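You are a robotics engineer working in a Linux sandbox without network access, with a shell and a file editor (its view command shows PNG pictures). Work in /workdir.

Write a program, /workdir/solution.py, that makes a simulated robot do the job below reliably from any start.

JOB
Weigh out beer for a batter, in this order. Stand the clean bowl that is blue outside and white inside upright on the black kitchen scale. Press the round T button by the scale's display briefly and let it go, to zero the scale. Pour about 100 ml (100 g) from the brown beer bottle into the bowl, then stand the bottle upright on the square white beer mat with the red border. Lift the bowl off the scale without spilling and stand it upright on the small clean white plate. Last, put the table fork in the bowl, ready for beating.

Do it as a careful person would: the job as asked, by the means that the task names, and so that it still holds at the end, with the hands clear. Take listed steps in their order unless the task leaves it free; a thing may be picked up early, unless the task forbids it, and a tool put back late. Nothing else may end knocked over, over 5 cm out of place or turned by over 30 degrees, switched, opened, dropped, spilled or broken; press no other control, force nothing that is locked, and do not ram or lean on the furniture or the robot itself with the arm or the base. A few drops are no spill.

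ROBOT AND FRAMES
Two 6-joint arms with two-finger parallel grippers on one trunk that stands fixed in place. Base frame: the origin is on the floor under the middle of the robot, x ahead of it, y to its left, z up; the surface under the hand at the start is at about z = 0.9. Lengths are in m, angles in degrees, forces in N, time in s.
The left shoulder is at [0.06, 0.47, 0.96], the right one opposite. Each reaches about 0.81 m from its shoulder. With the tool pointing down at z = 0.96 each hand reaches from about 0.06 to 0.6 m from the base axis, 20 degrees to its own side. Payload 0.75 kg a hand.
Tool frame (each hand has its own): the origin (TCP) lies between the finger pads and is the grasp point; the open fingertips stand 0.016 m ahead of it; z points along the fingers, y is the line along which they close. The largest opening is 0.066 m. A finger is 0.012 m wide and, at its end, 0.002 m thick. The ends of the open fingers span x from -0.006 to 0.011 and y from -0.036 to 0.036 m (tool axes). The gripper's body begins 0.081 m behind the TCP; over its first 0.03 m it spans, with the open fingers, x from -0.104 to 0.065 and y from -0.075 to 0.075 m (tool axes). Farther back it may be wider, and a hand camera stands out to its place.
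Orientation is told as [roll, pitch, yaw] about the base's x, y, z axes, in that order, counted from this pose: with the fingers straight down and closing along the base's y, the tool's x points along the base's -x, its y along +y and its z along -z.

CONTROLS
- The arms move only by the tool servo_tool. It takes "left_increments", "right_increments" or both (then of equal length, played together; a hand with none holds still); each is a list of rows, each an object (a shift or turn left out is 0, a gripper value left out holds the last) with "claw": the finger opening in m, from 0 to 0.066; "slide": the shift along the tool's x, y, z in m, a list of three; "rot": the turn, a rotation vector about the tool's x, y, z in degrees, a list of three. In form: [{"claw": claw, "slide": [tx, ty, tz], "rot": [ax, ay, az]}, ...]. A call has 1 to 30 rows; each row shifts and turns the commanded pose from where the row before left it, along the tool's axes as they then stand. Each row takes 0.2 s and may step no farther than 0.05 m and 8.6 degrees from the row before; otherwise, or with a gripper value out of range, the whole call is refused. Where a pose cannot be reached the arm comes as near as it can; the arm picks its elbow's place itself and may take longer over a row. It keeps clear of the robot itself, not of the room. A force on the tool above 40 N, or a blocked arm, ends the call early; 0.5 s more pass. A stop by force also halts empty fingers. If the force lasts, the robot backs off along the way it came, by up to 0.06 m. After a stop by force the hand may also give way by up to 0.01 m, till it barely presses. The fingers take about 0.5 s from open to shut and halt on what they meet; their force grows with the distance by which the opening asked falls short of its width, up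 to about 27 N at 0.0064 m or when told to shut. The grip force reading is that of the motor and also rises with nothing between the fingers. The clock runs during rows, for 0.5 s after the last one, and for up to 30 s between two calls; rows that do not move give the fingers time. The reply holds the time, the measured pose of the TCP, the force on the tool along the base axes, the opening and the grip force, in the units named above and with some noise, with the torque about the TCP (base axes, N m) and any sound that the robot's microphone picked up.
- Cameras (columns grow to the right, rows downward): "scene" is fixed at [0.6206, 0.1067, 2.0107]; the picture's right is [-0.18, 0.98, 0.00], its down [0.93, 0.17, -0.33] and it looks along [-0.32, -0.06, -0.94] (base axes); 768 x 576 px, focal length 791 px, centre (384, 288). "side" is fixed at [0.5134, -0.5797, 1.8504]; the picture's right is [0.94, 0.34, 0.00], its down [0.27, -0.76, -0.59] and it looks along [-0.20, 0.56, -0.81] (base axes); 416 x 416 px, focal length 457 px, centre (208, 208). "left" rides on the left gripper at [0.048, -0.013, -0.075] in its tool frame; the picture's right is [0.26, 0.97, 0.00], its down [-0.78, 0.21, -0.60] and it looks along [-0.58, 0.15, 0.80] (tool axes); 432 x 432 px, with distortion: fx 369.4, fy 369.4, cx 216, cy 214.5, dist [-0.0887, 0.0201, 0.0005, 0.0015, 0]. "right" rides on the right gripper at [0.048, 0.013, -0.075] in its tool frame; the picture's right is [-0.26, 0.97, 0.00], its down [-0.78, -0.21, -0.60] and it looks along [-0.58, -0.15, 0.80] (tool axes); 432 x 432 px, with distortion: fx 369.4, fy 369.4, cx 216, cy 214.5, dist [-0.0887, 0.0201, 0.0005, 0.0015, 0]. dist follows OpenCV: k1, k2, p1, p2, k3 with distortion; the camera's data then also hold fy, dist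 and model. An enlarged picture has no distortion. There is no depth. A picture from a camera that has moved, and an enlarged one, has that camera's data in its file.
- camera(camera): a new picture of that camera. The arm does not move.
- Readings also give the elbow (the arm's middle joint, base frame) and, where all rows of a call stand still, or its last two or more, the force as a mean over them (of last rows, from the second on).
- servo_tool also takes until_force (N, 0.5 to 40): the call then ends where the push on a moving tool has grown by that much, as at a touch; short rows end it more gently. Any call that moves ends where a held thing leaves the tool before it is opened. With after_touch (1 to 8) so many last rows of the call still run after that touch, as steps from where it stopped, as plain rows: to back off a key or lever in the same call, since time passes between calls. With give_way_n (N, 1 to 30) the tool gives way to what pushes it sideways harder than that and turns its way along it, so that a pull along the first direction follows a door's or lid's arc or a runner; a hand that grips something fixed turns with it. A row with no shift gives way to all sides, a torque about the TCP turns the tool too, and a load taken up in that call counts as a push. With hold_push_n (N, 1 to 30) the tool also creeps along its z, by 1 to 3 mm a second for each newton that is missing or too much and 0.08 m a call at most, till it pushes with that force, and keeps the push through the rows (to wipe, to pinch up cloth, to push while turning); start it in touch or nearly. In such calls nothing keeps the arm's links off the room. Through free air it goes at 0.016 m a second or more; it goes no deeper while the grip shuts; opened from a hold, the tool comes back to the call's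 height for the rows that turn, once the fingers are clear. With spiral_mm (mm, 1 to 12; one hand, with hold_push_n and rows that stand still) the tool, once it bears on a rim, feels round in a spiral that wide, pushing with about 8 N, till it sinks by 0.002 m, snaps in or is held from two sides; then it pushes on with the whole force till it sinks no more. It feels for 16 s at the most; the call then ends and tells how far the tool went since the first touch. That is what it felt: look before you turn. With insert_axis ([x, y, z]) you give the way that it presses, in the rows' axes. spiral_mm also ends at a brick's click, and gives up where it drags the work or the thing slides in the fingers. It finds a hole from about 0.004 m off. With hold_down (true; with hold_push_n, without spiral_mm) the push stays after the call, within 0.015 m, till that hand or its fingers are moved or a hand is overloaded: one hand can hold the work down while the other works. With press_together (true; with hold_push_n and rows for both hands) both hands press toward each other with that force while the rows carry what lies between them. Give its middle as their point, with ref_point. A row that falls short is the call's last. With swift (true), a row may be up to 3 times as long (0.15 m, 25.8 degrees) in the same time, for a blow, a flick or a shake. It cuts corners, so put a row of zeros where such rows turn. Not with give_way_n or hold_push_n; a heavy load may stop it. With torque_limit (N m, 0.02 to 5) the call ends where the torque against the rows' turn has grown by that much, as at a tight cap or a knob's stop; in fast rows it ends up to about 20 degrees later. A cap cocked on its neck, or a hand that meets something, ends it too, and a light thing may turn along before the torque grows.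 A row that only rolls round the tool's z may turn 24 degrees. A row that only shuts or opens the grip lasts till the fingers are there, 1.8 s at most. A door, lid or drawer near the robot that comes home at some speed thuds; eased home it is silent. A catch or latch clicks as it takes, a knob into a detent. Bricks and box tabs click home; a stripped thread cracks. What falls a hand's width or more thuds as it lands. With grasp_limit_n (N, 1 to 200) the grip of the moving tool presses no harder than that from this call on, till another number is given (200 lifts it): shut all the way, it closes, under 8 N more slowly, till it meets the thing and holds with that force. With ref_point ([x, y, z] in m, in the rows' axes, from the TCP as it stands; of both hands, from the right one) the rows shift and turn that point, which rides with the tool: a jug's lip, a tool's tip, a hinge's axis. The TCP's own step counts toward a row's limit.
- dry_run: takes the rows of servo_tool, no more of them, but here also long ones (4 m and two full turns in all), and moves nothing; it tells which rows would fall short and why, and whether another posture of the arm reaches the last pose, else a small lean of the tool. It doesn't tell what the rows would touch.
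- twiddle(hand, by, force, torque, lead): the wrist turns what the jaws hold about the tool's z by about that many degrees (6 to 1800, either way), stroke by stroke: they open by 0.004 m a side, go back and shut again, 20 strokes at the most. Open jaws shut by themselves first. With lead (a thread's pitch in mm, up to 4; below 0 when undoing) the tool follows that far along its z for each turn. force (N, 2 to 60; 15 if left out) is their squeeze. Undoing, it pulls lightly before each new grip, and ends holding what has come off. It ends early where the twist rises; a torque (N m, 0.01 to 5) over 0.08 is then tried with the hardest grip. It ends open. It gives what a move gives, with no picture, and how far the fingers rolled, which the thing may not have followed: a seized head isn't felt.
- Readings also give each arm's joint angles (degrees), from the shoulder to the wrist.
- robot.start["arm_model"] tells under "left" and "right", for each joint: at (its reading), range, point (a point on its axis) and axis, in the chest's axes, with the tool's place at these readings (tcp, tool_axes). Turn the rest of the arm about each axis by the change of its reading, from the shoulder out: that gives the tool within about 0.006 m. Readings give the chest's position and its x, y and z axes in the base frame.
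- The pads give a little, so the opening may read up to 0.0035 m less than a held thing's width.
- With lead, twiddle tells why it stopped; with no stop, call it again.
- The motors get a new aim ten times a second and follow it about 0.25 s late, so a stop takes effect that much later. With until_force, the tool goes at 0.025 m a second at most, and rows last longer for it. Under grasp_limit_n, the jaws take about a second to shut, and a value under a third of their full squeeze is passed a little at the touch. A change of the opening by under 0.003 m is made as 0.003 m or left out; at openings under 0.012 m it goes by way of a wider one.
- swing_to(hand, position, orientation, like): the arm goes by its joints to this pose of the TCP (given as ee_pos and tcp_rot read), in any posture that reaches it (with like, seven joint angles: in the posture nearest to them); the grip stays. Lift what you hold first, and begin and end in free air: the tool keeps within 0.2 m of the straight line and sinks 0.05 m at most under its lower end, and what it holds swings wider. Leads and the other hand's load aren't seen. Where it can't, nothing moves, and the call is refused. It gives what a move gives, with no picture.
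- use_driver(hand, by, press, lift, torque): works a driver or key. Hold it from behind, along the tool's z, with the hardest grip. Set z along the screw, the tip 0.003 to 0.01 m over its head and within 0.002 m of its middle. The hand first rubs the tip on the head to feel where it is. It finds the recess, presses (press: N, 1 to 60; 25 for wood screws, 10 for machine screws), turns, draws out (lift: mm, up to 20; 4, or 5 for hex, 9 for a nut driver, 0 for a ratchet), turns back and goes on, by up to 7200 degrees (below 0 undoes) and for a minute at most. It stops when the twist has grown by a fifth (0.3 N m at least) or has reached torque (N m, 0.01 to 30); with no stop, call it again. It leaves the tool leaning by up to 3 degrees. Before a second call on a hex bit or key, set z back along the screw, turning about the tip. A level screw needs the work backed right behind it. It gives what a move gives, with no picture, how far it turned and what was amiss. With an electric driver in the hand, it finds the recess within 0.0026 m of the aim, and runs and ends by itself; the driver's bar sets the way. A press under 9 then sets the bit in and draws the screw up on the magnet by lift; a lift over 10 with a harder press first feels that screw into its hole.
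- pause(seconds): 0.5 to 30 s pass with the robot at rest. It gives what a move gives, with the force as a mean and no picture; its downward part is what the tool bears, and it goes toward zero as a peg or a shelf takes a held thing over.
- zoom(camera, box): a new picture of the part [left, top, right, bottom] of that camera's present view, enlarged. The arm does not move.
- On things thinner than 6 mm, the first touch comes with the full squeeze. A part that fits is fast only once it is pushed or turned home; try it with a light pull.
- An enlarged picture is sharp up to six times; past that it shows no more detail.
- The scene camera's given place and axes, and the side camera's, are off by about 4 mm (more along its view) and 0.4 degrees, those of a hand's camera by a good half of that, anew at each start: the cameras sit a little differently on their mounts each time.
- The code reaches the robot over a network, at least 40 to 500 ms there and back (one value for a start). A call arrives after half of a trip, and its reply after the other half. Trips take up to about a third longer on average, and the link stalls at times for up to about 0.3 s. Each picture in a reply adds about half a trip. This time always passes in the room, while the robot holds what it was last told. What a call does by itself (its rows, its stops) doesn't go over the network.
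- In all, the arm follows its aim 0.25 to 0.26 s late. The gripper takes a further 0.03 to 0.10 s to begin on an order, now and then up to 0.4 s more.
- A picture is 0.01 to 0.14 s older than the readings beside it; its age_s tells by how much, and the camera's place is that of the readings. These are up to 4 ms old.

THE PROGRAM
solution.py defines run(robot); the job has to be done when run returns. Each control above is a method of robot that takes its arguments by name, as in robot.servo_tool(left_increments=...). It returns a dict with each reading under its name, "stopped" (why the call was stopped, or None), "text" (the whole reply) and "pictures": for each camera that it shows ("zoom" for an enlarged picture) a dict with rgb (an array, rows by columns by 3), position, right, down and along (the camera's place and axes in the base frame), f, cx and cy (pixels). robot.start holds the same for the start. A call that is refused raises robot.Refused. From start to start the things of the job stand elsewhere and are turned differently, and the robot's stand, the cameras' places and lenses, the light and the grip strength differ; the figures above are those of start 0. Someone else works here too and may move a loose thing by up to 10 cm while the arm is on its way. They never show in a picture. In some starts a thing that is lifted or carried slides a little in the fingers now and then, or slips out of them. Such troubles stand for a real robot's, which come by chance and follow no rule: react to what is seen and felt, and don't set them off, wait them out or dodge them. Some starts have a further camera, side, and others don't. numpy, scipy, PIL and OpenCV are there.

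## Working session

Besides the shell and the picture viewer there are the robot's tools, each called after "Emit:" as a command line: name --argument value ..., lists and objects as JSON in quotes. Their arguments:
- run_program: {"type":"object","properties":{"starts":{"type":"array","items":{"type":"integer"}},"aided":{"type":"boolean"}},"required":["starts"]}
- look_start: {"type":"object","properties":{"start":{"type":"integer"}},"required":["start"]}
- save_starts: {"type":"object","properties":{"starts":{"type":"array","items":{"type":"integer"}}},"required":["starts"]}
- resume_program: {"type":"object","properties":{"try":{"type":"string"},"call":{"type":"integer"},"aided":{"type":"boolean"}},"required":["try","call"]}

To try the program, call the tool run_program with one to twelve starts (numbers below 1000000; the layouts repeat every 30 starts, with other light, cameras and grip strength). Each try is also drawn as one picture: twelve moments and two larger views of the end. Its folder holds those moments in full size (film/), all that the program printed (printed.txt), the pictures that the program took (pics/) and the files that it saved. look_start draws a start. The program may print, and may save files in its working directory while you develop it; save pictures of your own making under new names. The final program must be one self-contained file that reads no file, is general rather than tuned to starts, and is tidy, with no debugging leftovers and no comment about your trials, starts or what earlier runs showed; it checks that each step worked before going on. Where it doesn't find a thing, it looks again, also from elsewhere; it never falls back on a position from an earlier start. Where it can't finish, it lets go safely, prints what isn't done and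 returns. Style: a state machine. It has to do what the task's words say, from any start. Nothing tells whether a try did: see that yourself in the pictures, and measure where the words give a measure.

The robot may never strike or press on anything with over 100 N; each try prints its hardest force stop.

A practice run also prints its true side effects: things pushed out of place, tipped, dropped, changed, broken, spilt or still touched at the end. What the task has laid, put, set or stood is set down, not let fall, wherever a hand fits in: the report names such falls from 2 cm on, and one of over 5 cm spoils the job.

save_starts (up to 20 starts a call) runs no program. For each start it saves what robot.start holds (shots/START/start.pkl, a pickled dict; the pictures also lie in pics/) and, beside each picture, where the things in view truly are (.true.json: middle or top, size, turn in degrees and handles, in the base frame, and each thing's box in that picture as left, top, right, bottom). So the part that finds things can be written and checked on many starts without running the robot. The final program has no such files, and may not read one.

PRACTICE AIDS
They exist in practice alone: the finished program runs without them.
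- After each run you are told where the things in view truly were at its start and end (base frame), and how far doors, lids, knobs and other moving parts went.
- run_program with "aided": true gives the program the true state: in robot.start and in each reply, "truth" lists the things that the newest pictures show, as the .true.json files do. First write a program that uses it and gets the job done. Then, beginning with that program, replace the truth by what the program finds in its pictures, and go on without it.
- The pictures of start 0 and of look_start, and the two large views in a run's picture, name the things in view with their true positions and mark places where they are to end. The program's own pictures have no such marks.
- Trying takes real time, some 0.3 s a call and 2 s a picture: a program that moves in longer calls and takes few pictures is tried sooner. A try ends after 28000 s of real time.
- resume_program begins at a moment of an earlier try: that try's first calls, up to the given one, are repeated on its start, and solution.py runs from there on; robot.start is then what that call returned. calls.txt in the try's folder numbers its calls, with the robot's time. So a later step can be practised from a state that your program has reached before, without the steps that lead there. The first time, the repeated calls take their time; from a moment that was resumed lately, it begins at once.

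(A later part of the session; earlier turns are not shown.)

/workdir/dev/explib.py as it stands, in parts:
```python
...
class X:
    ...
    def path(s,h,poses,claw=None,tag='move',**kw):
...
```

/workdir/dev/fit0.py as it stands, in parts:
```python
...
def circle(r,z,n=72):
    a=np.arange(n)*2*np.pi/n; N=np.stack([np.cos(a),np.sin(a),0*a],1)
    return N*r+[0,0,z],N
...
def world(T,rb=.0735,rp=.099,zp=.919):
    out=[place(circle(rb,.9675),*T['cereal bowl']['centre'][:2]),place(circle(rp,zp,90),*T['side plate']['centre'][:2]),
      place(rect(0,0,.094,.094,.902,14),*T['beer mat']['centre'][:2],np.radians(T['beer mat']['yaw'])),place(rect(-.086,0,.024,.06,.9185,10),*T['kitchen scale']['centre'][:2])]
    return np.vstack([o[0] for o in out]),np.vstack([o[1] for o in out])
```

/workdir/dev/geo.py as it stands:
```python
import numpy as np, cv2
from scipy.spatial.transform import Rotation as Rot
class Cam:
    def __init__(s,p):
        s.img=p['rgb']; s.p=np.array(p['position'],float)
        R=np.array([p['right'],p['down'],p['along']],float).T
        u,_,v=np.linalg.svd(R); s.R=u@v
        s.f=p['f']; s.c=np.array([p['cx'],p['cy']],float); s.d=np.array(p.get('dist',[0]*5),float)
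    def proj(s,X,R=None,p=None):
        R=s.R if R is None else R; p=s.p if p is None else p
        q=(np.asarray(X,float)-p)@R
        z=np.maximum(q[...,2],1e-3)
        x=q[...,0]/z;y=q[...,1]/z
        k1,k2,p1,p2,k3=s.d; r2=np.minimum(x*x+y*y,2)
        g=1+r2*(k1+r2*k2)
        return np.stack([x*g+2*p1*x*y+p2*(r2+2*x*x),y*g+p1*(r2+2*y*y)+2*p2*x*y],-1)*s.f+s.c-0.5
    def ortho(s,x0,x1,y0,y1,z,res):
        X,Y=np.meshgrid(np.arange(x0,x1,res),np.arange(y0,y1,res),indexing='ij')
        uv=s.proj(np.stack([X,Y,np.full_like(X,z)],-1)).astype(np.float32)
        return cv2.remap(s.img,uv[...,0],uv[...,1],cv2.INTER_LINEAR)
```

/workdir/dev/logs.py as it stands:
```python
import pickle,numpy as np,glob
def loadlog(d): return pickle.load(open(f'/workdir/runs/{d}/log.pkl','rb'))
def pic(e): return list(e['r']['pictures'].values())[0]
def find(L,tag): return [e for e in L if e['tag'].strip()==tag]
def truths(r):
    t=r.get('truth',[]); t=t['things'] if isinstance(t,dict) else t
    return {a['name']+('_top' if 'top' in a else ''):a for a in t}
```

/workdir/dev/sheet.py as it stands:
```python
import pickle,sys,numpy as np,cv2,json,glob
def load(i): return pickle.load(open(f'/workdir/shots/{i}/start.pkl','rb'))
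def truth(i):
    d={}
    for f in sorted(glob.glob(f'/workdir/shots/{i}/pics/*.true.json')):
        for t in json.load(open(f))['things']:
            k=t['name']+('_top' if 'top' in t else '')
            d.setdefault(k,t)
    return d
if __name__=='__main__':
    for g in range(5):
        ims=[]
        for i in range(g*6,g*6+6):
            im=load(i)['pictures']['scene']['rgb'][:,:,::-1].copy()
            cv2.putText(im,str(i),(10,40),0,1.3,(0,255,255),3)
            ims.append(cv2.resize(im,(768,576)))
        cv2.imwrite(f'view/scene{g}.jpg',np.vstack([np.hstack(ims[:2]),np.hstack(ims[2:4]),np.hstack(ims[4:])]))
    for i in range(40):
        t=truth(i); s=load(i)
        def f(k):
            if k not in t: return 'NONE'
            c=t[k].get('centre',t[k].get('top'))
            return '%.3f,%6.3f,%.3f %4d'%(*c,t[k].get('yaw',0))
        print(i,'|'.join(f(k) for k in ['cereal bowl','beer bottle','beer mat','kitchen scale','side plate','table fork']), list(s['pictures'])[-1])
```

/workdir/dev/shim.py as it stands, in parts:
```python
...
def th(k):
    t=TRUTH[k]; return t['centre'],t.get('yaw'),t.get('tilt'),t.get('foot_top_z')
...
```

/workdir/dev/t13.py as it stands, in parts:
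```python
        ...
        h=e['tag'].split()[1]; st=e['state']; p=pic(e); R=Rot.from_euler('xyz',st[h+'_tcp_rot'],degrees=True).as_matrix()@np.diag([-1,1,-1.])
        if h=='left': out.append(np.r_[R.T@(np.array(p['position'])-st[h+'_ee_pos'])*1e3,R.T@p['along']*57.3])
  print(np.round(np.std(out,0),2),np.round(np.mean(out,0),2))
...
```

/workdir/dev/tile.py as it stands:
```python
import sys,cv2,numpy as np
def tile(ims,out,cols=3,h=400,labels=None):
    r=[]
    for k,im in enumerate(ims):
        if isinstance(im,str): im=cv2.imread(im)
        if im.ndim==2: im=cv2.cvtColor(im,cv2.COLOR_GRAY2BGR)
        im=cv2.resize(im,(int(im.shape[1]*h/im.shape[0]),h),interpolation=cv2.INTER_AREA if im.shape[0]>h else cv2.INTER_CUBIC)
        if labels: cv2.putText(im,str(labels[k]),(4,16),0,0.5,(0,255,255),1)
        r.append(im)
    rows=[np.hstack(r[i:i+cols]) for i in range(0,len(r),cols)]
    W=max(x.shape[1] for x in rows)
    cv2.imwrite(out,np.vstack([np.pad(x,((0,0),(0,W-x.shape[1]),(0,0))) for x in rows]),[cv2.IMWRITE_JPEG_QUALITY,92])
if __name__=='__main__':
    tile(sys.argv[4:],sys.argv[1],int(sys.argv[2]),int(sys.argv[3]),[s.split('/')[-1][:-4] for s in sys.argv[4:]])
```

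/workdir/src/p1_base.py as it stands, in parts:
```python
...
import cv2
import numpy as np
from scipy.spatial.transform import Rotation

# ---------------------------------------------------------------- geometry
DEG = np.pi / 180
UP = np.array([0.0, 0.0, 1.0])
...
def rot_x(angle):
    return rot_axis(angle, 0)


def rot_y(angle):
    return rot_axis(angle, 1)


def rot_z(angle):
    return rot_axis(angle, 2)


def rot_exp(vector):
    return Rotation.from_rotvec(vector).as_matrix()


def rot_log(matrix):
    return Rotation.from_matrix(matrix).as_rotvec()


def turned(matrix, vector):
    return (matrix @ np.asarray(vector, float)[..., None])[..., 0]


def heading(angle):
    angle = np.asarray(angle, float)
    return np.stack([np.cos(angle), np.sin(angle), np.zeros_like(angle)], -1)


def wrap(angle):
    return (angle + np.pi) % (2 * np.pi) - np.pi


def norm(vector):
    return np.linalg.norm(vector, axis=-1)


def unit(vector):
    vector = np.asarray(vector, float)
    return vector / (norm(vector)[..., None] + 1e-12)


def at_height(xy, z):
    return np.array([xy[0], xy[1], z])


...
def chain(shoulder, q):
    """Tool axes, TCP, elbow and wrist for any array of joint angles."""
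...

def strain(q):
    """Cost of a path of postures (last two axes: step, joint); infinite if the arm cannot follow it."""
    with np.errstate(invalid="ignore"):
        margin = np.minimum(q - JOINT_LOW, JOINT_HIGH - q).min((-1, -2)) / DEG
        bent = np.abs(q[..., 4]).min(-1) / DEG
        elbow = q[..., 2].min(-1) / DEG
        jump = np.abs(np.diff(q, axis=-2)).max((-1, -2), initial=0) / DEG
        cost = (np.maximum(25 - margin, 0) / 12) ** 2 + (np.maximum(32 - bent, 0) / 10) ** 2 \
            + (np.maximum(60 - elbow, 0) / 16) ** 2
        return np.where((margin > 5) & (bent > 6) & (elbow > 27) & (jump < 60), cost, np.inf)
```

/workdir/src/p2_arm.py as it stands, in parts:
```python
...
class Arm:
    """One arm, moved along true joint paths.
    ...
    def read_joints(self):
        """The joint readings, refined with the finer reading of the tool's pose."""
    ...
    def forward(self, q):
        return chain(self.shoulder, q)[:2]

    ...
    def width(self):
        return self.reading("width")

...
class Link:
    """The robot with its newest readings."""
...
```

View /workdir/view/a.jpg

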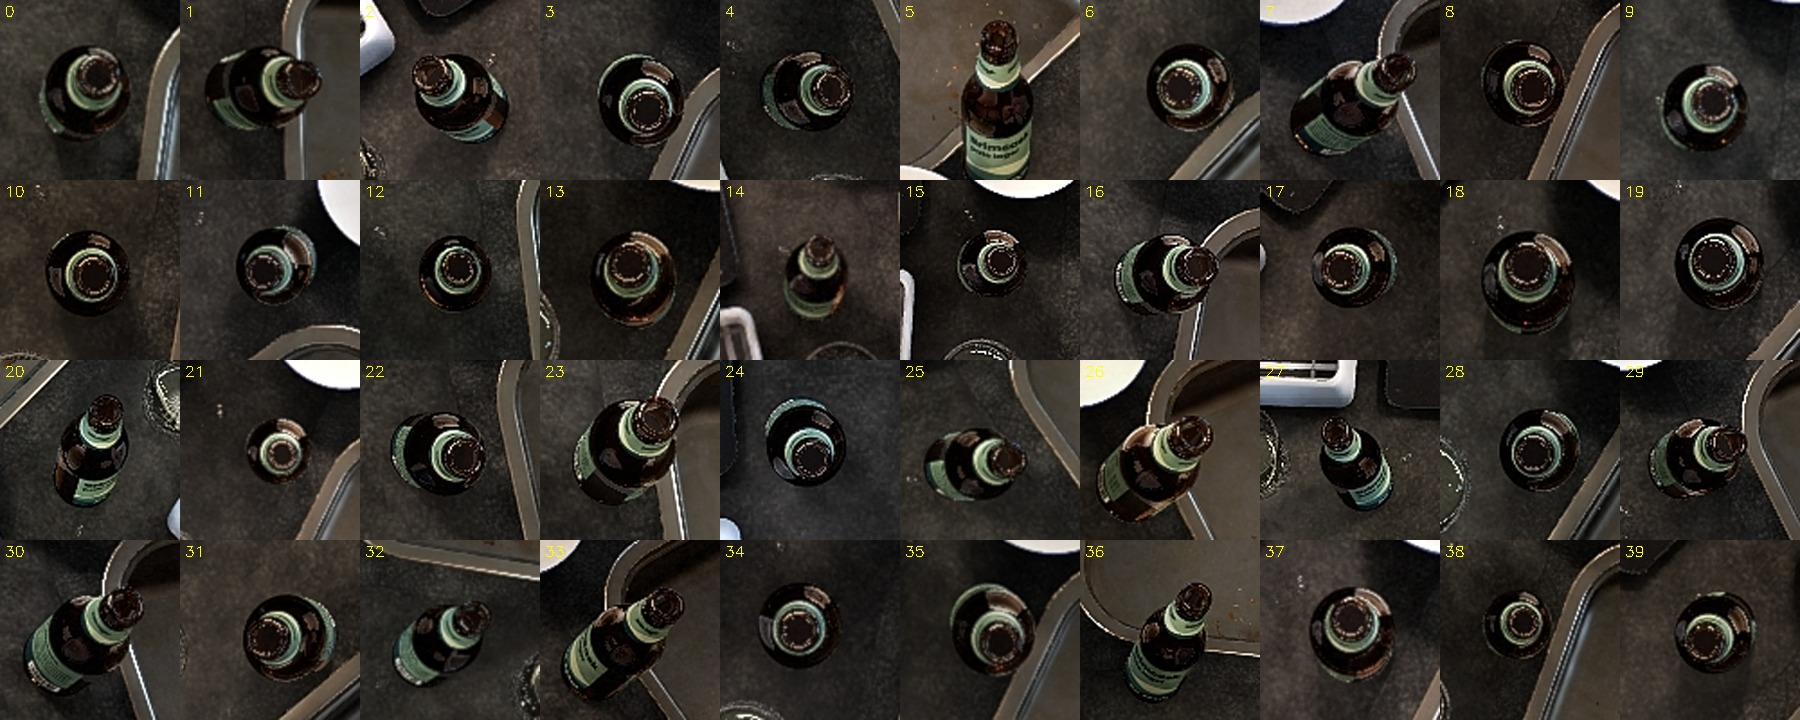

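```bash
cd /workdir && python3 - <<'E'
s=open('src/p1_base.py').read()
s=s.replace("import numpy as np\nfrom scipy.spatial","import numpy as np\nfrom scipy.ndimage import map_coordinates\nfrom scipy.spatial")
s=s.replace('''def heading(angle):''','''def placed(pose, points):
    """Points given in a pose's own axes, for any array of poses."""
    return points @ np.swapaxes(pose[0], -1, -2) + pose[1][..., None, :]


def compose(first, second):
    return first[0] @ second[0], first[1] + turned(first[0], second[1])


def invert(pose):
    back = np.swapaxes(pose[0], -1, -2)
    return back, -turned(back, pose[1])


def heading(angle):''')
s=s.replace('''def wrap(angle):''','''def bearing(vector):
    return np.arctan2(vector[..., 1], vector[..., 0])


def wrap(angle):''')
s=s.replace('''def rot_exp(vector):
    return Rotation.from_rotvec(vector).as_matrix()


def rot_log(matrix):
    return Rotation.from_matrix(matrix).as_rotvec()
''','''def rot_exp(vector):
    return Rotation.from_rotvec(np.reshape(vector, (-1, 3))).as_matrix().reshape(np.shape(vector) + (3,))


def rot_log(matrix):
    return Rotation.from_matrix(np.reshape(matrix, (-1, 3, 3))).as_rotvec().reshape(np.shape(matrix)[:-1])
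''')
s=s.replace('''def at_height(xy, z):
    return np.array([xy[0], xy[1], z])
''','''def at_height(point, z):
    return np.array([point[0], point[1], z])


def grid(*axes):
    return np.stack(np.meshgrid(*axes, indexing="ij"), -1).reshape(-1, len(axes))
''')
s=s.replace('''def strain(q):''','''def hand_balls(opening):
    """The hand as balls in tool axes (x, y, z, radius), the fingers first."""
    fingers = [(x, side * (opening / 2 + out), z, radius) for side in (-1, 1) for x, out, z, radius in (
        (0.002, 0.001, 0.009, 0.007), (0.0, 0.003, -0.008, 0.009), (-0.002, 0.006, -0.027, 0.013),
        (-0.004, 0.009, -0.052, 0.02))]
    rail = [(x, y, -0.097, 0.022) for x in (-0.018, 0.018) for y in (-0.058, -0.02, 0.02, 0.058)]
    return np.array(fingers + rail + [(0.046, 0, -0.088, 0.028), (-0.045, 0, -0.115, 0.028), (-0.082, 0, -0.103, 0.03),
                                      (0, 0, -0.135, 0.042), (0, 0, -0.17, 0.04)])


def arm_balls(shoulder, q, opening):
    """Centres and radii of the balls that make up hand, forearm and upper arm, for any array of joint angles."""
    rot, pos, elbow, wrist = chain(shoulder, q)
    hand, share = hand_balls(opening), np.linspace(0, 1, 6)[:, None]
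    fore = wrist[..., None, :] + share * (elbow - wrist)[..., None, :]
    upper = elbow[..., None, :] + share[1:] * (shoulder - elbow)[..., None, :]
    return (np.concatenate([placed((rot, pos), hand[:, :3]), fore, upper], -2),
            np.r_[hand[:, 3], 0.042, 0.036, 0.04, 0.036, 0.036, 0.05, 0.05, 0.045, 0.045, 0.06, 0.075])


def finger_corners(opening, side):
    """Corners of a block round one finger, in tool axes."""
    return np.array([(x, side * (opening / 2 + y), z) for z, xs, ys in (
        (0.018, (-0.008, 0.013), (-0.002, 0.005)), (-0.045, (-0.034, 0.016), (-0.002, 0.024))) for x in xs for y in ys])


def strain(q):''')
open('src/p1_base.py','w').write(s)
E
cat > src/p3_things.py <<'E'
# ---------------------------------------------------------------- the things and how they look

COUNTER = 0.9
RED, GREEN, BLUE = np.eye(3, dtype=np.float32)


def ring(radius, height, count, first=0.0, last=2 * np.pi):
    """Edge points of a level circle, each with its tangent and the way to its bright, inner side."""
    out = heading(first + (last - first) * (np.arange(count) + 0.5) / count)
    return np.stack([radius * out + height * UP, np.cross(UP, out), -out], 1)


def frame(centre, half, count, part, inward=1):
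    """Edge points on the middle part of the sides of a level rectangle, bright inside or outside."""
    return np.array([(centre + (out + share * np.cross(UP, out)) * (*half, 0), np.cross(UP, out), -inward * out)
                     for out in heading(np.arange(4) * np.pi / 2) for share in np.linspace(-part, part, count)])


class Thing:
    """A thing of the job. Its own origin lies under its middle."""

    channel = RED
    search_channel = None
    yaws = np.zeros(1)
    is_tall = False
    least_score = 0.7
    least_share = 0.55

    def __init__(self):
        self.holder = None
        self.grip_pose = None

    def edges(self, eye):
        """Edges seen from an eye that is given in the thing's own axes."""
        raise NotImplementedError

    def contrasts(self):
        """Pairs of a bright and a dark point by which the thing is searched for."""
        points, _, bright = np.moveaxis(self.edges(UP), 1, 0)
        return np.stack([points + 0.003 * bright, points - 0.003 * bright], 1)

    def candidates(self, places, eye):
        """The poses (x, y, yaw) to try at these places."""
        return np.c_[np.repeat(places, len(self.yaws), 0), np.tile(self.yaws, len(places))]


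class Plate(Thing):
    name, radius, height, floor = "plate", 0.1, 0.0205, 0.006

    def edges(self, eye):
        return ring(self.radius, self.height, 72)


class Bowl(Thing):
    name, radius, height, is_tall = "bowl", 0.074, 0.0685, True
    profile = np.array([(0.0, 0.034), (0.015, 0.048), (0.04, 0.066), (0.0685, 0.076)])

    def edges(self, eye):
        return ring(self.radius, self.height, 72)


class Mat(Thing):
    name, radius, height, channel = "mat", 0.06, 0.002, GREEN
    yaws = np.arange(0, 90, 7.5) * DEG

    def edges(self, eye):
        return np.vstack([frame(self.height * UP, (half, half), 7, 0.72, inward)
                          for half, inward in ((0.047, 1), (0.0415, -1), (0.0362, 1))])

    def contrasts(self):
        white, border, beyond = (frame(self.height * UP, (half, half), 5, 0.7)[:, 0] for half in (0.031, 0.039, 0.052))
        return np.vstack([np.stack([white, border], 1), np.stack([white, beyond], 1)])


class Scale(Thing):
    name, radius, height, channel = "scale", 0.125, 0.018, GREEN
    yaws = np.arange(-48, 49, 8) * DEG
    display, display_half = np.array([-0.086, 0.0, 0.0185]), np.array([0.012, 0.03])
    button, pan = np.array([-0.086, -0.055, 0.021]), np.array([0.018, 0.0, 0.018])

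    def edges(self, eye):
        return frame(self.display, self.display_half, 12, 0.85)

    def contrasts(self):
        lit = frame(self.display, self.display_half - 0.003, 6, 0.8)[:, 0]
        return np.vstack([np.stack([lit, frame(self.display, self.display_half + gap, 6, 0.8)[:, 0]], 1)
                          for gap in (0.0035, 0.009)])


class Bottle(Thing):
    name, radius, height, is_tall = "bottle", 0.0295, 0.207, True
    channel, search_channel, least_share = BLUE, 2 * GREEN - RED, 0.4
    profile = np.array([(0.0, 0.0295), (0.108, 0.0295), (0.118, 0.0283), (0.128, 0.0245), (0.138, 0.02),
                        (0.155, 0.0176), (0.183, 0.014), (0.207, 0.013)])
    collar = (0.155, 0.183)

    def radius_at(self, height):
        return np.interp(height, *self.profile.T)

    def edges(self, eye):
        facing, rise = bearing(eye), np.arctan2(eye[2] - 0.12, norm(eye[:2]))
        parts = [ring(self.radius_at(self.collar[0]), self.collar[0], 14, facing - 1.1, facing + 1.1)]
        parts[0][:, 2] = UP + 0.5 * parts[0][:, 2]
        if rise < 60 * DEG:
            parts.append(ring(self.radius_at(self.collar[1]), self.collar[1], 8, facing - 0.9, facing + 0.9))
            parts[1][:, 2] = -UP
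        if rise < 35 * DEG:
            heights = np.r_[np.linspace(0.03, 0.152, 28), np.linspace(0.186, 0.2, 3)]
            radii = self.radius_at(heights)
            slopes = (self.radius_at(heights + 0.002) - self.radius_at(heights - 0.002)) / 0.004
            grazing = (radii + slopes * (eye[2] - heights)) / norm(eye[:2])
            for side in (-1, 1):
                out = heading(facing + side * np.arccos(np.clip(grazing, -1, 1)))
                outline = np.stack([radii[:, None] * out + heights[:, None] * UP, UP + slopes[:, None] * out, out], 1)
                parts.append(outline[np.abs(grazing) < 0.8])
        return np.vstack(parts)

    def contrasts(self):
        label = ring(0.0163, 0.166, 9, -1.5, 1.5)[:, 0]
        glass = (ring(radius, height, 9, -1.5, 1.5)[:, 0] for radius, height in (
            (0.022, 0.133), (0.0275, 0.12), (0.005, 0.202)))
        return np.vstack([np.stack([label, dark], 1) for dark in glass])

    def candidates(self, places, eye):
        return np.c_[places, bearing(eye[:2] - places)]


E
cat > src/p4_world.py <<'E'
# ---------------------------------------------------------------- seeing

class View:
    """One picture, with the arms' readings at that moment. Its pose is kept up to date by the world model."""

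    def __init__(self, camera, picture, arms):
        self.camera = camera
        self.rgb = cv2.GaussianBlur(picture["rgb"].astype(np.float32), (0, 0), 0.7)
        axes = np.array([picture[key] for key in ("right", "down", "along")], float).T
        self.pose = self.given = rot_exp(rot_log(axes)), np.array(picture["position"], float)
        self.focal = np.array([picture["f"], picture.get("fy", picture["f"])], float)
        self.centre = np.array([picture["cx"], picture["cy"]], float) - 0.5
        self.size = np.array(self.rgb.shape[1::-1])
        self.distortion = picture.get("dist")
        self.joints = {name: arm.read_joints() for name, arm in arms.items()}
        self.openings = {name: arm.width() for name, arm in arms.items()}

    def pixels(self, local):
        """Pixels of points that are given in the camera's axes."""
        flat = local[..., :2] / np.maximum(local[..., 2:], 1e-3)
        if self.distortion is not None:
            k1, k2, p1, p2, _ = self.distortion
            x, y = np.moveaxis(np.clip(flat, -3, 3), -1, 0)
            square = np.minimum(x * x + y * y, 2)
            gain = 1 + square * (k1 + square * k2)
            flat = np.stack([x * gain + 2 * p1 * x * y + p2 * (square + 2 * x * x),
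                             y * gain + p1 * (square + 2 * y * y) + 2 * p2 * x * y], -1)
        return flat * self.focal + self.centre

    def local(self, points):
        return (points - self.pose[1]) @ self.pose[0]

    def project(self, points):
        return self.pixels(self.local(points))

    def within(self, pixels, margin=2):
        return ((pixels > margin) & (pixels < self.size - 1 - margin)).all(-1)


def sample(image, pixels, order=1):
    return map_coordinates(image, [pixels[..., 1], pixels[..., 0]], order=order, mode="nearest")


def contrast(bright, dark):
    return (bright - dark) / (np.abs(bright) + np.abs(dark) + 30)


def agreement(image, free, view, bright, dark):
    """How well pairs of pixels are bright and dark, from 0 to 1; pairs that cannot be seen count a little."""
    score = np.clip(contrast(sample(image, bright), sample(image, dark)) / 0.25, 0, 1)
    return np.where(view.within(bright) & view.within(dark) & (sample(free, bright, 0) > 0), score, 0.35)


class Outline:
    """The edges of one thing as they are expected in one view."""

    def __init__(self, world, view, thing, state):
        self.world, self.view, self.thing = world, view, thing
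        pose = world.seen_pose(view, thing, state)
        self.points, tangents, bright = np.moveaxis(thing.edges(invert(pose)[1]), 1, 0)
        local = placed(pose, self.points)
        self.at = view.pixels(local)
        along, toward = (view.pixels(placed(pose, self.points + 1e-4 * way)) - self.at for way in (tangents, bright))
        normals = unit(along[:, ::-1] * (1, -1))
        self.normals = normals * np.sign((normals * toward).sum(1, keepdims=True))
        self.noise = np.hypot(0.5, 0.0004 * view.focal[0] / np.maximum(local[:, 2], 0.03))
        self.image, self.free = view.rgb @ thing.channel, world.free_of_cover(view, thing)
        self.visible = view.within(self.at, 4) & (sample(self.free, self.at, 0) > 0)

    def predicted(self, states):
        return self.view.pixels(placed(self.world.seen_pose(self.view, self.thing, states), self.points))

    def score(self, states, reach):
        at, step = self.predicted(states)[:, ::2], (self.normals * self.noise[:, None] * reach)[::2]
        return agreement(self.image, self.free, self.view, at + step, at - step).sum(1)

    def measure(self, reach):
        """Offsets of the picture's edges along the normals, and which of them are there at all."""
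        steps = np.arange(-reach - 2, reach + 2.1, 0.5)
        profile = sample(self.image, self.at[:, None] + (self.normals * self.noise[:, None])[:, None] * steps[:, None])
        rise, steps = profile[:, 6:] - profile[:, :-6], steps[3:-3]
        best = (rise * np.exp(-0.5 * (steps / reach) ** 2))[:, 1:-1].argmax(1) + 1
        rows = np.arange(len(best))
        near = np.abs(np.arange(len(steps)) - best[:, None]) <= 4
        weights = np.maximum(rise - 0.6 * rise[rows, best][:, None], 0) * near + 1e-9
        clear = contrast(profile[rows, best + 6], profile[rows, best]) > 0.07
        return self.noise * (weights * steps).sum(1) / weights.sum(1), clear & self.visible


class World:
    """Joint estimate of the arms' joint offsets, the cameras' mounting errors and the poses of the things.

    Each picture updates it as an iterated Kalman filter, from the edges of the things in view.
    """

    def __init__(self):
        self.arms, self.things, self.blocks = {}, [], {}
        self.mean, self.cov = np.zeros(0), np.zeros((0, 0))
        self.random = np.random.default_rng(0)
        for hand in ("left", "right"):
            self.reset(hand + " joints", 0, np.array([0.9, 0.6, 0.6, 2.3, 2.3, 2.3]) * DEG)
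            self.reset(hand, 0, [0.25 * DEG] * 3 + [0.002] * 3)
        for camera in ("scene", "side"):
            self.reset(camera, 0, [0.35 * DEG] * 3 + [0.004, 0.004, 0.008])

    def reset(self, name, mean, spread):
        if name not in self.blocks:
            self.blocks[name] = np.arange(len(spread)) + len(self.mean)
            self.mean, self.cov = np.pad(self.mean, (0, len(spread))), np.pad(self.cov, (0, len(spread)))
        block = self.blocks[name]
        self.mean[block] = mean
        self.cov[block, :] = self.cov[:, block] = 0
        self.cov[block, block] = np.square(spread)

    def loosen(self, name, spread):
        self.cov[self.blocks[name], self.blocks[name]] += np.square(spread)

    def value(self, name, state=None):
        return (self.mean if state is None else state)[..., self.blocks[name]]

    def doubt(self, thing):
        """How unsure the thing's place on the counter is."""
        block = self.blocks[thing.name][:2]
        return np.sqrt(np.linalg.eigvalsh(self.cov[np.ix_(block, block)])[-1])

    def put(self, thing, place, yaw=0.0, spread=0.005):
        """From now on the thing stands upright at about this place."""
        thing.holder = None
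        turn = 4 * DEG if len(thing.yaws) > 1 else 1e-4
        self.reset(thing.name, [*place, 0, 0, yaw], [spread, spread, 3e-4, 1e-3, 1e-3, turn])
        if thing not in self.things:
            self.things.append(thing)

    def attach(self, thing, arm):
        """From now on the thing rides with this hand."""
        thing.holder, thing.grip_pose = arm, arm.pose()
        self.reset(thing.name, self.value(thing.name), [0.002] * 3 + [1 * DEG] * 2 + [1e-4])

    def hand_pose(self, name, joints, state):
        return self.arms[name].forward(joints + self.value(name + " joints", state))

    def pose(self, thing, view=None, state=None):
        values = self.value(thing.name, state)
        pose = rot_x(values[..., 3]) @ rot_y(values[..., 4]) @ rot_z(values[..., 5]), values[..., :3]
        if thing.holder is None:
            return pose
        joints = thing.holder.read_joints() if view is None else view.joints[thing.holder.name]
        return compose(self.hand_pose(thing.holder.name, joints, state), compose(invert(thing.grip_pose), pose))

    def place(self, thing, point=np.zeros(3)):
        rot, pos = self.pose(thing)
        return pos + rot @ point

    def camera_pose(self, view, state=None):
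        pose = view.given
        if view.camera in self.arms:
            joints = view.joints[view.camera]
            mount = compose(invert(self.arms[view.camera].forward(joints)), pose)
            pose = compose(self.hand_pose(view.camera, joints, state), mount)
        error = self.value(view.camera, state) + self.value("picture", state)[..., :6]
        return compose(pose, (rot_exp(error[..., :3]), error[..., 3:]))

    def seen_pose(self, view, thing, state):
        return compose(invert(self.camera_pose(view, state)), self.pose(thing, view, state))

    def admit(self, view):
        """Begin with a new picture, which has a small error of its own in pose and in where its edges lie."""
        turn, shift = (0.12 * DEG, 0.0008) if view.camera in self.arms else (0.02 * DEG, 0.0002)
        self.reset("picture", 0, [turn] * 3 + [shift] * 3 + [0.4])
        view.pose = self.camera_pose(view)

    def free_of_cover(self, view, thing=None):
        """Mask of the pixels where neither the robot nor another tall thing can hide this thing."""
        free = np.ones(view.rgb.shape[:2], np.uint8)

        def block(points):
            local = view.local(points)
            if local[:, 2].min() > 0.003:
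                cv2.fillConvexPoly(free, cv2.convexHull(np.round(view.pixels(local)).astype(np.int32)), 0)

        for name, arm in self.arms.items():
            q = view.joints[name] + self.value(name + " joints")
            for side in (-1, 1):
                block(placed(arm.forward(q), finger_corners(view.openings[name], side)))
            if name != view.camera:
                disc = ring(1, 0, 12)[:, 0] @ view.pose[0].T
                for centre, radius in zip(*arm_balls(arm.shoulder, q, view.openings[name])):
                    block(centre + disc * (radius + 0.006))
        for other in self.things:
            if other.is_tall and other is not thing:
                rings = [ring(radius + 0.003, height, 16)[:, 0] for height, radius in other.profile]
                for lower, upper in zip(rings, rings[1:]):
                    block(placed(self.pose(other, view), np.vstack([lower, upper])))
        return free

    def search(self, view, thing, low, high, height):
        """The best pose (x, y, yaw) of an upright thing within a rectangle, with its score."""
        channel = thing.channel if thing.search_channel is None else thing.search_channel
        image, free = view.rgb @ channel, self.free_of_cover(view, thing)
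        pairs = self.random.permutation(thing.contrasts())

        def scores(poses, part):
            points = placed((rot_z(poses[:, 2]), np.c_[poses[:, :2], np.full(len(poses), height)]), part.reshape(-1, 3))
            pixels = view.project(points)
            return agreement(image, free, view, pixels[:, ::2], pixels[:, 1::2]).sum(1)

        places = grid(*(np.arange(a, b, 0.003) for a, b in zip(low, high)))
        poses = thing.candidates(places, view.pose[1])
        poses[:, :2] -= turned(rot_z(poses[:, 2]), pairs[:, 0].mean(0))[:, :2] * (len(thing.yaws) > 1)
        total = np.zeros(len(poses))
        for part in np.array_split(pairs, len(pairs) // 4):
            total = total + np.concatenate([scores(some, part) for some in np.array_split(poses, 1 + len(poses) // 50000)])
            keep = np.argsort(-total)[:max(len(total) // 4, 1500)]
            poses, total = poses[keep], total[keep]
        return poses[total >= total[0] - 0.02 * len(pairs)][0], total[0] / len(pairs)

    def rough_state(self, view, things):
        """The state, drawn from the present estimate, whose edges fit the picture best."""
        outlines = [Outline(self, view, thing, self.mean) for thing in things]
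        values, vectors = np.linalg.eigh(self.cov)
        root, best = vectors * np.sqrt(np.maximum(values, 0)), self.mean
        for spread, count, reach in ((1.4, 2500, 8), (0.4, 600, 5), (0.15, 300, 3)):
            states = best + spread * self.random.standard_normal((count, len(best))) @ root.T
            states[0] = best
            best = states[sum(outline.score(states, reach) for outline in outlines).argmax()]
        return best

    def fit(self, view, things, state):
        """One iterated update from a rough state: the new state and covariance, and the share of edges found."""
        for reach in (10, 7, 5, 4, 4):
            view.pose = self.camera_pose(view, state)
            slopes, misses, weights, shares = [], [], [], {}
            for thing in things:
                outline = Outline(self, view, thing, state)
                offsets, found = outline.measure(reach)
                moved = outline.predicted(state + 1e-5 * np.eye(len(state))) - outline.at
                slope = (moved * outline.normals).sum(-1).T / 1e-5
                slope[:, self.blocks["picture"][6]] = 1
                miss = offsets - self.value("picture", state)[6]
                ratio = miss / outline.noise
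                slopes.append(slope)
                misses.append(miss)
                weights.append(found * min(1, 30 / max(found.sum(), 1)) / outline.noise ** 2
                               / (1 + (4 * ratio / reach) ** 2) ** 2)
                shares[thing] = (found & (np.abs(ratio) < 2.2)).sum() / max(outline.visible.sum(), 16)
            root = np.sqrt(np.concatenate(weights))
            slope, miss = np.vstack(slopes) * root[:, None], np.concatenate(misses) * root
            gain = np.linalg.solve(np.eye(len(state)) + self.cov @ slope.T @ slope, self.cov)
            pull = slope.T @ (miss + slope @ (state - self.mean))
            state = self.mean + gain @ pull
        surprise = (state - self.mean) @ (pull - slope.T @ slope @ (state - self.mean))
        return state, (gain + gain.T) / 2, shares, surprise

    def update(self, view, things=None):
        """Learn from a picture. Returns the things that it shows where they are thought to be."""
        self.admit(view)
        things = [thing for thing in things or self.things if Outline(self, view, thing, self.mean).visible.sum() >= 8]
        while things:
            state, cov, shares, surprise = self.fit(view, things, self.rough_state(view, things))
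            worst = min(things, key=lambda thing: shares[thing] / thing.least_share)
            if shares[worst] >= worst.least_share and surprise < 45:
                self.mean, self.cov = state, cov
                break
            things.remove(worst)
        view.pose = self.camera_pose(view)
        return things


E
cat > dev/lib.py <<'E'
import sys,glob; sys.path.insert(0,'/workdir/dev')
for f in sorted(glob.glob('/workdir/src/p*.py')): exec(compile(open(f).read(),f,'exec'))
from logs import *
from sheet import load,truth
from tile import tile
import time
np.set_printoptions(precision=4,suppress=True,linewidth=200)
NAMES={'plate':'side plate','bowl':'cereal bowl','mat':'beer mat','scale':'kitchen scale','bottle':'beer bottle','fork':'table fork'}
class FakeRobot:
    def __init__(s,start): s.start=start
def setup(start):
    link=Link(FakeRobot(start)); w=World(); w.arms.update({h:Arm(link,w,h) for h in('left','right')}); return link,w
def view_of(link,w,e):
    link.readings={**link.readings,**e['state']}; c=e['kw']['camera'] if 'kw' in e else e['tag'].split()[1]
    v=View(c,pic(e),w.arms); w.admit(v); return v
def draw(w,v,k=2,things=None):
    im=np.clip(v.rgb[:,:,::-1],0,255).astype(np.uint8); free=w.free_of_cover(v)
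    im=cv2.resize(im,None,fx=k,fy=k,interpolation=cv2.INTER_CUBIC)
    cs,_=cv2.findContours(cv2.resize(1-free,None,fx=k,fy=k,interpolation=0),cv2.RETR_LIST,cv2.CHAIN_APPROX_SIMPLE); cv2.drawContours(im,cs,-1,(255,128,0),1)
    for t in things or w.things:
        o=Outline(w,v,t,w.mean); off,f=o.measure(4)
        for a,vis,ff,r in zip(o.at,o.visible,f,off/o.noise):
            if v.within(a): cv2.circle(im,tuple(np.round((a+.5)*k-.5).astype(int)),2,(0,255,0) if ff and abs(r)<2.2 else (0,0,255) if vis else (255,0,255),-1)
    return im
E
cat > dev/t14.py <<'E'
from lib import *
for s in range(int(sys.argv[1]),int(sys.argv[2])):
    st=load(s); T=truth(s); link,w=setup(st); v=View('scene',st['pictures']['scene'],w.arms); w.admit(v); out=''; t0=time.time()
    for th in(Bowl(),Bottle(),Plate(),Scale(),Mat()):
        p,sc=w.search(v,th,(.2,-.55),(.72,.6),.9); e=np.hypot(*(p[:2]-T[NAMES[th.name]]['centre'][:2]))*1e3
        out+=f'{th.name} {sc:.2f} {e:4.0f} |'
        if sc>th.least_score: w.put(th,at_height(p,.9),p[2])
    t1=time.time(); seen=w.update(v)
    print(s,out,''.join(t.name[:3]+' ' for t in seen),f'{t1-t0:.1f} {time.time()-t1:.1f}')
E
python3 dev/t14.py 0 20 > /tmp/a.txt & python3 dev/t14.py 20 40 > /tmp/b.txt; wait; cat /tmp/a.txt /tmp/b.txt
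```

```text
0 bowl 0.88    3 |bottle 1.00  243 |plate 1.00    4 |scale 0.74  527 |mat 0.99    4 | bow bot pla mat  3.5 0.9
1 bowl 0.98    5 |bottle 1.00   11 |plate 1.00    4 |scale 1.00    4 |mat 0.80    4 | bow bot pla sca mat  3.7 0.7
2 bowl 0.90    2 |bottle 1.00    9 |plate 1.00    4 |scale 1.00    4 |mat 1.00    3 | bow bot pla sca mat  3.7 0.5
20 bowl 0.82   12 |bottle 1.00   14 |plate 1.00   13 |scale 1.00   11 |mat 1.00   10 | bow bot pla sca mat  3.9 0.6
21 bowl 1.00    9 |bottle 1.00    5 |plate 1.00    6 |scale 1.00    7 |mat 0.93    9 | bow pla sca mat  3.7 1.3
22 bowl 0.67    6 |bottle 1.00    3 |plate 1.00    4 |scale 1.00    4 |mat 1.00    6 | bot pla sca mat  3.7 0.3
23 bowl 0.89    9 |bottle 1.00   11 |plate 1.00   12 |scale 1.00   11 |mat 1.00    7 | bow bot pla sca mat  3.4 0.3
24 bowl 0.70    5 |bottle 1.00    0 |plate 1.00    4 |scale 1.00    3 |mat 0.96    5 | bow pla sca mat  3.4 0.5
25 bowl 0.91   14 |bottle 1.00    9 |plate 1.00   14 |scale 1.00   13 |mat 0.73  457 | bow bot pla sca  3.5 0.5
26 bowl 1.00    9 |bottle 1.00  291 |plate 1.00   11 |scale 0.71  347 |mat 1.00   11 | bow pla mat  3.3 0.6
27 bowl 0.82    9 |bottle 1.00    7 |plate 1.00    3 |scale 0.92  585 |mat 1.00    8 | bow bot pla sca mat  3.4 0.3
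28 bowl 0.90    3 |bottle 1.00  127 |plate 1.00    5 |scale 1.00    1 |mat 1.00    2 | bow bot pla sca mat  3.4 0.3
29 bowl 1.00    6 |bottle 1.00    4 |plate 1.00    3 |scale 0.79  607 |mat 0.75  471 | bow bot pla sca  3.4 0.4
30 bowl 0.99    3 |bottle 1.00  275 |plate 1.00    1 |scale 0.80  226 |mat 1.00    2 | bow bot pla mat  3.3 0.5
31 bowl 0.58  386 |bottle 1.00   10 |plate 1.00   13 |scale 1.00   10 |mat 1.00   11 | pla sca mat  3.4 0.4
32 bowl 0.58    5 |bottle 1.00   42 |plate 1.00    1 |scale 1.00    1 |mat 0.84    5 | bot pla sca mat  3.3 0.2
33 bowl 1.00    1 |bottle 1.00    4 |plate 1.00    2 |scale 1.00    1 |mat 1.00    2 | bow bot pla sca mat  3.4 0.3
34 bowl 1.00    9 |bottle 1.00  100 |plate 1.00    7 |scale 1.00   11 |mat 0.97   11 | bow bot pla sca mat  3.4 0.3
35 bowl 0.96    3 |bottle 1.00  148 |plate 0.94    1 |scale 1.00    1 |mat 0.99    5 | bow bot pla sca mat  3.3 0.3
36 bowl 1.00    5 |bottle 1.00   13 |plate 1.00    8 |scale 1.00    7 |mat 1.00    5 | bow bot pla sca mat  3.3 0.3
37 bowl 1.00    2 |bottle 1.00    1 |plate 1.00    0 |scale 1.00    2 |mat 0.99    4 | bow bot pla sca mat  3.4 0.3
38 bowl 0.85   17 |bottle 1.00   14 |plate 1.00   17 |scale 0.95    4 |mat 0.97   14 | bow bot pla sca mat  3.3 0.2
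39 bowl 0.80    6 |bottle 1.00  103 |plate 1.00    3 |scale 1.00    4 |mat 0.99    4 | bow bot pla sca mat  3.1 0.3Traceback (most recent call last):
  File "/workdir/dev/t14.py", line 5, in <module>
    p,sc=w.search(v,th,(.2,-.55),(.72,.6),.9); e=np.hypot(*(p[:2]-T[NAMES[th.name]]['centre'][:2]))*1e3
                                                                  ~^^^^^^^^^^^^^^^^
KeyError: 'kitchen scale'
```

```bash
cd /workdir && cat > dev/t15.py <<'E'
from lib import *
from fit0 import Cam,fitcam,world
rows=[]
for s in range(40):
  st=load(s); T=truth(s)
  if len([k for k in NAMES.values() if k in T])<6: continue
  for cam in('scene','side'):
    link,w=setup(st); v=View(cam,st['pictures'][cam],w.arms); w.admit(v); th={}
    for t in(Bowl(),Bottle(),Plate(),Scale(),Mat()):
        a=T[NAMES[t.name]]; w.put(t,at_height(a['centre'],.9),a['yaw']*DEG if t.name=='mat' else 0,.0005); th[t.name]=t
    seen=w.update(v)
    if len(seen)<3: continue
    def col(t,P):
        uv=v.project(placed(w.pose(t),P)); ok=v.within(uv)&(sample(w.free_of_cover(v,t),uv,0)>0)
        return np.median([sample(v.rgb[...,c],uv[ok]) for c in range(3)],1) if ok.sum()>3 else np.full(3,np.nan)
    b=th['bottle']; f=bearing(v.pose[1]-w.place(b)); wh=np.percentile(v.rgb[v.rgb.sum(2)>np.percentile(v.rgb.sum(2),97)],50,axis=0)
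    rows.append([wh,col(th['plate'],ring(.06,.006,20)[:,0]),col(th['scale'],th['scale'].contrasts()[:,0]),col(th['scale'],th['scale'].contrasts()[:,1]),col(b,ring(.0163,.166,9,f-1.5,f+1.5)[:,0]),col(b,ring(.025,.126,9,f-1.5,f+1.5)[:,0]),col(th['mat'],th['mat'].contrasts()[:20,0]),col(th['mat'],th['mat'].contrasts()[:20,1]),col(th['bowl'],ring(.07,.06,30)[:,0])])
    if s%5==0: print(s,cam,' '.join(str(np.nan_to_num(c).astype(int)) for c in rows[-1]))
A=np.array(rows); N=A/A[:,:1]
for k,n in enumerate('white plate display black label glass matw matr bowl'.split()):
    c=N[:,k]; g=c[:,1]; print(n,'G',np.nanpercentile(g,[0,5,50,95,100]).round(2),'R/G',np.nanpercentile(c[:,0]/g,[0,5,50,95,100]).round(2),'B/G',np.nanpercentile(c[:,2]/g,[0,5,50,95,100]).round(2))
E
python3 dev/t15.py
```

```text
0 scene [245 247 239] [245 246 238] [218 227 209] [31 30 25] [109 120  89] [7 3 2] [237 236 220] [168  72  63] [229 226 218]
0 side [225 215 203] [225 214 202] [189 188 169] [34 32 28] [118 121  87] [24 10  7] [218 200 185] [181 149 138] [174 159 153]
5 scene [244 235 224] [244 234 223] [216 215 196] [27 24 21] [146 157 118] [21  9  6] [236 226 212] [168  61  55] [226 215 202]
5 side [239 219 207] [254 240 222] [203 195 169] [53 46 35] [110 128 112] [42 22 19] [253 237 216] [207 161 145] [206 183 171]
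10 scene [245 232 219] [245 231 218] [216 213 189] [26 21 16] [153 158 122] [5 2 2] [213 200 179] [137  38  27] [203 198 193]
10 side [234 233 224] [234 231 220] [206 212 190] [23 21 17] [147 161 120] [25 12  7] [218 206 190] [145  92  82] [206 198 186]
15 scene [254 249 241] [241 230 219] [237 239 223] [23 19 18] [126 134 114] [6 3 2] [254 254 241] [178  54  50] [235 227 218]
15 side [221 213 206] [210 205 198] [190 196 180] [42 39 35] [72 87 75] [20 18 13] [232 224 212] [173 108  97] [161 156 148]
20 scene [244 244 237] [245 244 237] [208 220 203] [19 19 18] [133 162 142] [17  9  7] [239 239 226] [153  55  50] [215 219 219]
20 side [245 219 196] [251 224 202] [192 184 161] [24 20 16] [101 119 101] [23 15 11] [250 222 194] [168  70  52] [187 165 153]
25 scene [254 254 245] [254 254 245] [215 222 200] [25 24 21] [133 149 112] [22 16 15] [0 0 0] [0 0 0] [226 223 216]
25 side [235 236 232] [234 234 230] [205 214 199] [32 31 31] [132 142 121] [25 14 10] [227 218 208] [170 124 117] [204 200 193]
30 scene [254 254 252] [253 253 252] [220 229 216] [25 25 24] [113 129  99] [17  8  4] [234 229 217] [157  65  61] [200 198 204]
30 side [254 252 249] [254 251 247] [216 219 207] [35 35 36] [134 146 115] [30 16 10] [244 227 218] [201 168 160] [198 186 185]
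35 scene [217 214 210] [202 197 189] [194 200 183] [17 16 14] [131 144 115] [22 17 15] [212 208 195] [145  57  50] [200 196 183]
35 side [233 229 223] [227 223 213] [206 213 195] [38 35 30] [ 86 113  99] [16  8  6] [232 225 209] [163  94  81] [184 182 182]
white G [1. 1. 1. 1. 1.] R/G [1. 1. 1. 1. 1.] B/G [1. 1. 1. 1. 1.]
plate G [0.92 0.96 1.   1.05 1.14] R/G [0.97 0.98 1.   1.01 1.04] B/G [0.98 0.98 1.   1.01 1.05]
display G [0.64 0.79 0.91 0.97 1.  ] R/G [0.93 0.94 0.96 1.   1.  ] B/G [0.9  0.92 0.95 0.97 1.  ]
black G [0.05 0.08 0.12 0.2  0.22] R/G [0.92 0.97 1.06 1.18 1.33] B/G [0.8  0.82 0.93 1.04 1.1 ]
label G [0.38 0.41 0.56 0.71 0.74] R/G [0.73 0.76 0.9  0.94 0.98] B/G [0.71 0.77 0.84 0.95 0.97]
glass G [0.01 0.01 0.05 0.09 0.11] R/G [1.06 1.23 1.83 2.72 4.02] B/G [0.44 0.56 0.76 1.09 1.22]
matw G [0.83 0.9  0.99 1.06 1.11] R/G [0.98 0.99 1.01 1.04 1.07] B/G [0.95 0.96 0.97 1.   1.03]
matr G [0.16 0.19 0.32 0.74 0.8 ] R/G [1.04 1.14 2.16 3.44 3.72] B/G [0.77 0.83 0.94 1.   1.03]
bowl G [0.66 0.73 0.84 0.98 1.01] R/G [0.97 0.98 1.01 1.06 1.06] B/G [0.95 0.96 0.99 1.04 1.06]
```

```bash
cd /workdir && python3 - <<'E'
s=open('src/p3_things.py').read()
s=s.replace('''    search_channel = None
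    yaws''','''    full_contrast = 0.25
    yaws''')
s=s.replace('''    def candidates(self, places, eye):
        """The poses''','''    def tints(self, red, green, blue):
        """How well each pixel's colour suits the bright and the dark points of those pairs."""
        return np.ones_like(red), np.ones_like(red)

    def candidates(self, places, eye):
        """The poses''')
s=s.replace('''        white, border, beyond = (frame(self.height * UP, (half, half), 5, 0.7)[:, 0] for half in (0.031, 0.039, 0.052))
        return np.vstack([np.stack([white, border], 1), np.stack([white, beyond], 1)])
''','''        return np.stack([frame(self.height * UP, (half, half), 7, 0.75)[:, 0] for half in (0.031, 0.039)], 1)

    def tints(self, red, green, blue):
        return np.ones_like(red), np.interp(red / np.maximum(green, blue), (1.08, 1.25), (0, 1))
''')
s=s.replace('''    name, radius, height, channel = "mat", 0.06, 0.002, GREEN
''','''    name, radius, height, channel, full_contrast = "mat", 0.06, 0.002, GREEN, 0.15
''')
s=s.replace('''    name, radius, height, channel = "scale", 0.125, 0.018, GREEN
''','''    name, radius, height, channel, full_contrast = "scale", 0.125, 0.018, GREEN, 0.45
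''')
s=s.replace('''        return np.vstack([np.stack([lit, frame(self.display, self.display_half + gap, 6, 0.8)[:, 0]], 1)
                          for gap in (0.0035, 0.009)])
''','''        return np.vstack([np.stack([lit, frame(self.display, self.display_half + gap, 6, 0.8)[:, 0]], 1)
                          for gap in (0.0035, 0.009)])

    def tints(self, red, green, blue):
        return np.interp(green, (0.35, 0.55), (0, 1)) * np.interp(green / red, (0.95, 0.99), (0, 1)), np.ones_like(red)
''')
s=s.replace('''    channel, search_channel, least_share = BLUE, 2 * GREEN - RED, 0.4
''','''    channel, full_contrast, least_share, least_score = BLUE, 0.5, 0.4, 0.6
''')
s=s.replace('''    def candidates(self, places, eye):
        return np.c_[places, bearing''','''    def tints(self, red, green, blue):
        return np.interp(green / red, (0.98, 1.06), (0, 1)), np.interp(red / green, (0.95, 1.1), (0.3, 1))

    def candidates(self, places, eye):
        return np.c_[places, bearing''')
open('src/p3_things.py','w').write(s)
s=open('src/p4_world.py').read()
s=s.replace('''def agreement(image, free, view, bright, dark):
    """How well pairs of pixels are bright and dark, from 0 to 1; pairs that cannot be seen count a little."""
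    score = np.clip(contrast(sample(image, bright), sample(image, dark)) / 0.25, 0, 1)
    return''','''def agreement(view, image, free, bright, dark, full_contrast=0.25, tints=None):
    """How well pairs of pixels are bright and dark, from 0 to 1; pairs that cannot be seen count a little."""
    score = np.clip(contrast(sample(image, bright), sample(image, dark)) / full_contrast, 0, 1)
    if tints is not None:
        score = score * sample(tints[0], bright, 0) * sample(tints[1], dark, 0)
    return''')
s=s.replace("agreement(self.image, self.free, self.view, at + step, at - step)","agreement(self.view, self.image, self.free, at + step, at - step)")
s=s.replace('''        channel = thing.channel if thing.search_channel is None else thing.search_channel
        image, free = view.rgb @ channel, self.free_of_cover(view, thing)
''','''        image, free = view.rgb @ thing.channel, self.free_of_cover(view, thing)
        tints = thing.tints(*np.moveaxis(view.balanced(), -1, 0))
''')
s=s.replace("agreement(image, free, view, pixels[:, ::2], pixels[:, 1::2])","agreement(view, image, free, pixels[:, ::2], pixels[:, 1::2], thing.full_contrast, tints)")
s=s.replace("poses[total >= total[0] - 0.02 * len(pairs)][0], total","poses[0], total")
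s=s.replace('''    def within(self''','''    def balanced(self):
        """The colours as shares of the picture's white."""
        light = self.rgb.sum(-1)
        return (self.rgb + 1) / np.median(self.rgb[light >= np.percentile(light, 97)] + 1, axis=0)

    def within(self''')
open('src/p4_world.py','w').write(s)
s=open('dev/t14.py').read()
s=s.replace("p,sc=w.search(v,th,(.2,-.55),(.72,.6),.9); e=np.hypot(*(p[:2]-T[NAMES[th.name]]['centre'][:2]))*1e3","p,sc=w.search(v,th,(.2,-.55),(.72,.6),.9); e=np.hypot(*(p[:2]-T.get(NAMES[th.name],{'centre':[9,0]})['centre'][:2]))*1e3")
s=s.replace("out+=f'{th.name} {sc:.2f} {e:4.0f} |'","out+=f'{th.name[:3]} {sc:.2f} {e:.0f}|' if sc<.9 or e>20 else ''")
s=s.replace("""print(s,out,''.join(t.name[:3]+' ' for t in seen),f'{t1-t0:.1f} {time.time()-t1:.1f}')""","print(s,out,'unseen',[t.name for t in w.things if t not in seen])")
open('dev/t14.py','w').write(s)
E
export OMP_NUM_THREADS=1 OPENBLAS_NUM_THREADS=1; python3 dev/t14.py 0 20 > /tmp/a.txt & python3 dev/t14.py 20 40 > /tmp/b.txt; wait; cat /tmp/a.txt /tmp/b.txt | sed 's/unseen \[\]//'
```

```text
0 bow 0.88 3| 
1 mat 0.79 7| 
2 bow 0.90 2| 
3 sca 1.00 8537| 
4 bot 0.88 4| 
5  
6  
7 bot 0.88 12| 
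8  
9 bow 0.89 13| unseen ['bottle']
10 bow 0.86 6| 
11 bow 0.66 2| 
12  
13  
14  
15  
16 bow 0.85 3| 
17 bot 0.89 6| 
18  unseen ['bottle']
19 bow 0.89 7| 
20 bow 0.82 12| 
21 bot 0.75 701| 
22 bow 0.67 6| 
23 bow 0.89 9| 
24 bow 0.70 5| 
25 mat 0.46 107| 
26 bot 0.66 4| 
27 bow 0.82 9|sca 0.73 15| 
28  
29 sca 0.72 539|mat 0.63 6| unseen ['scale']
30  
31 bow 0.58 386| unseen ['bottle']
32 bow 0.58 5|mat 0.84 5| 
33  unseen ['bottle']
34  
35  
36  
37  
38 bow 0.85 17| 
39 bow 0.80 6| 
```

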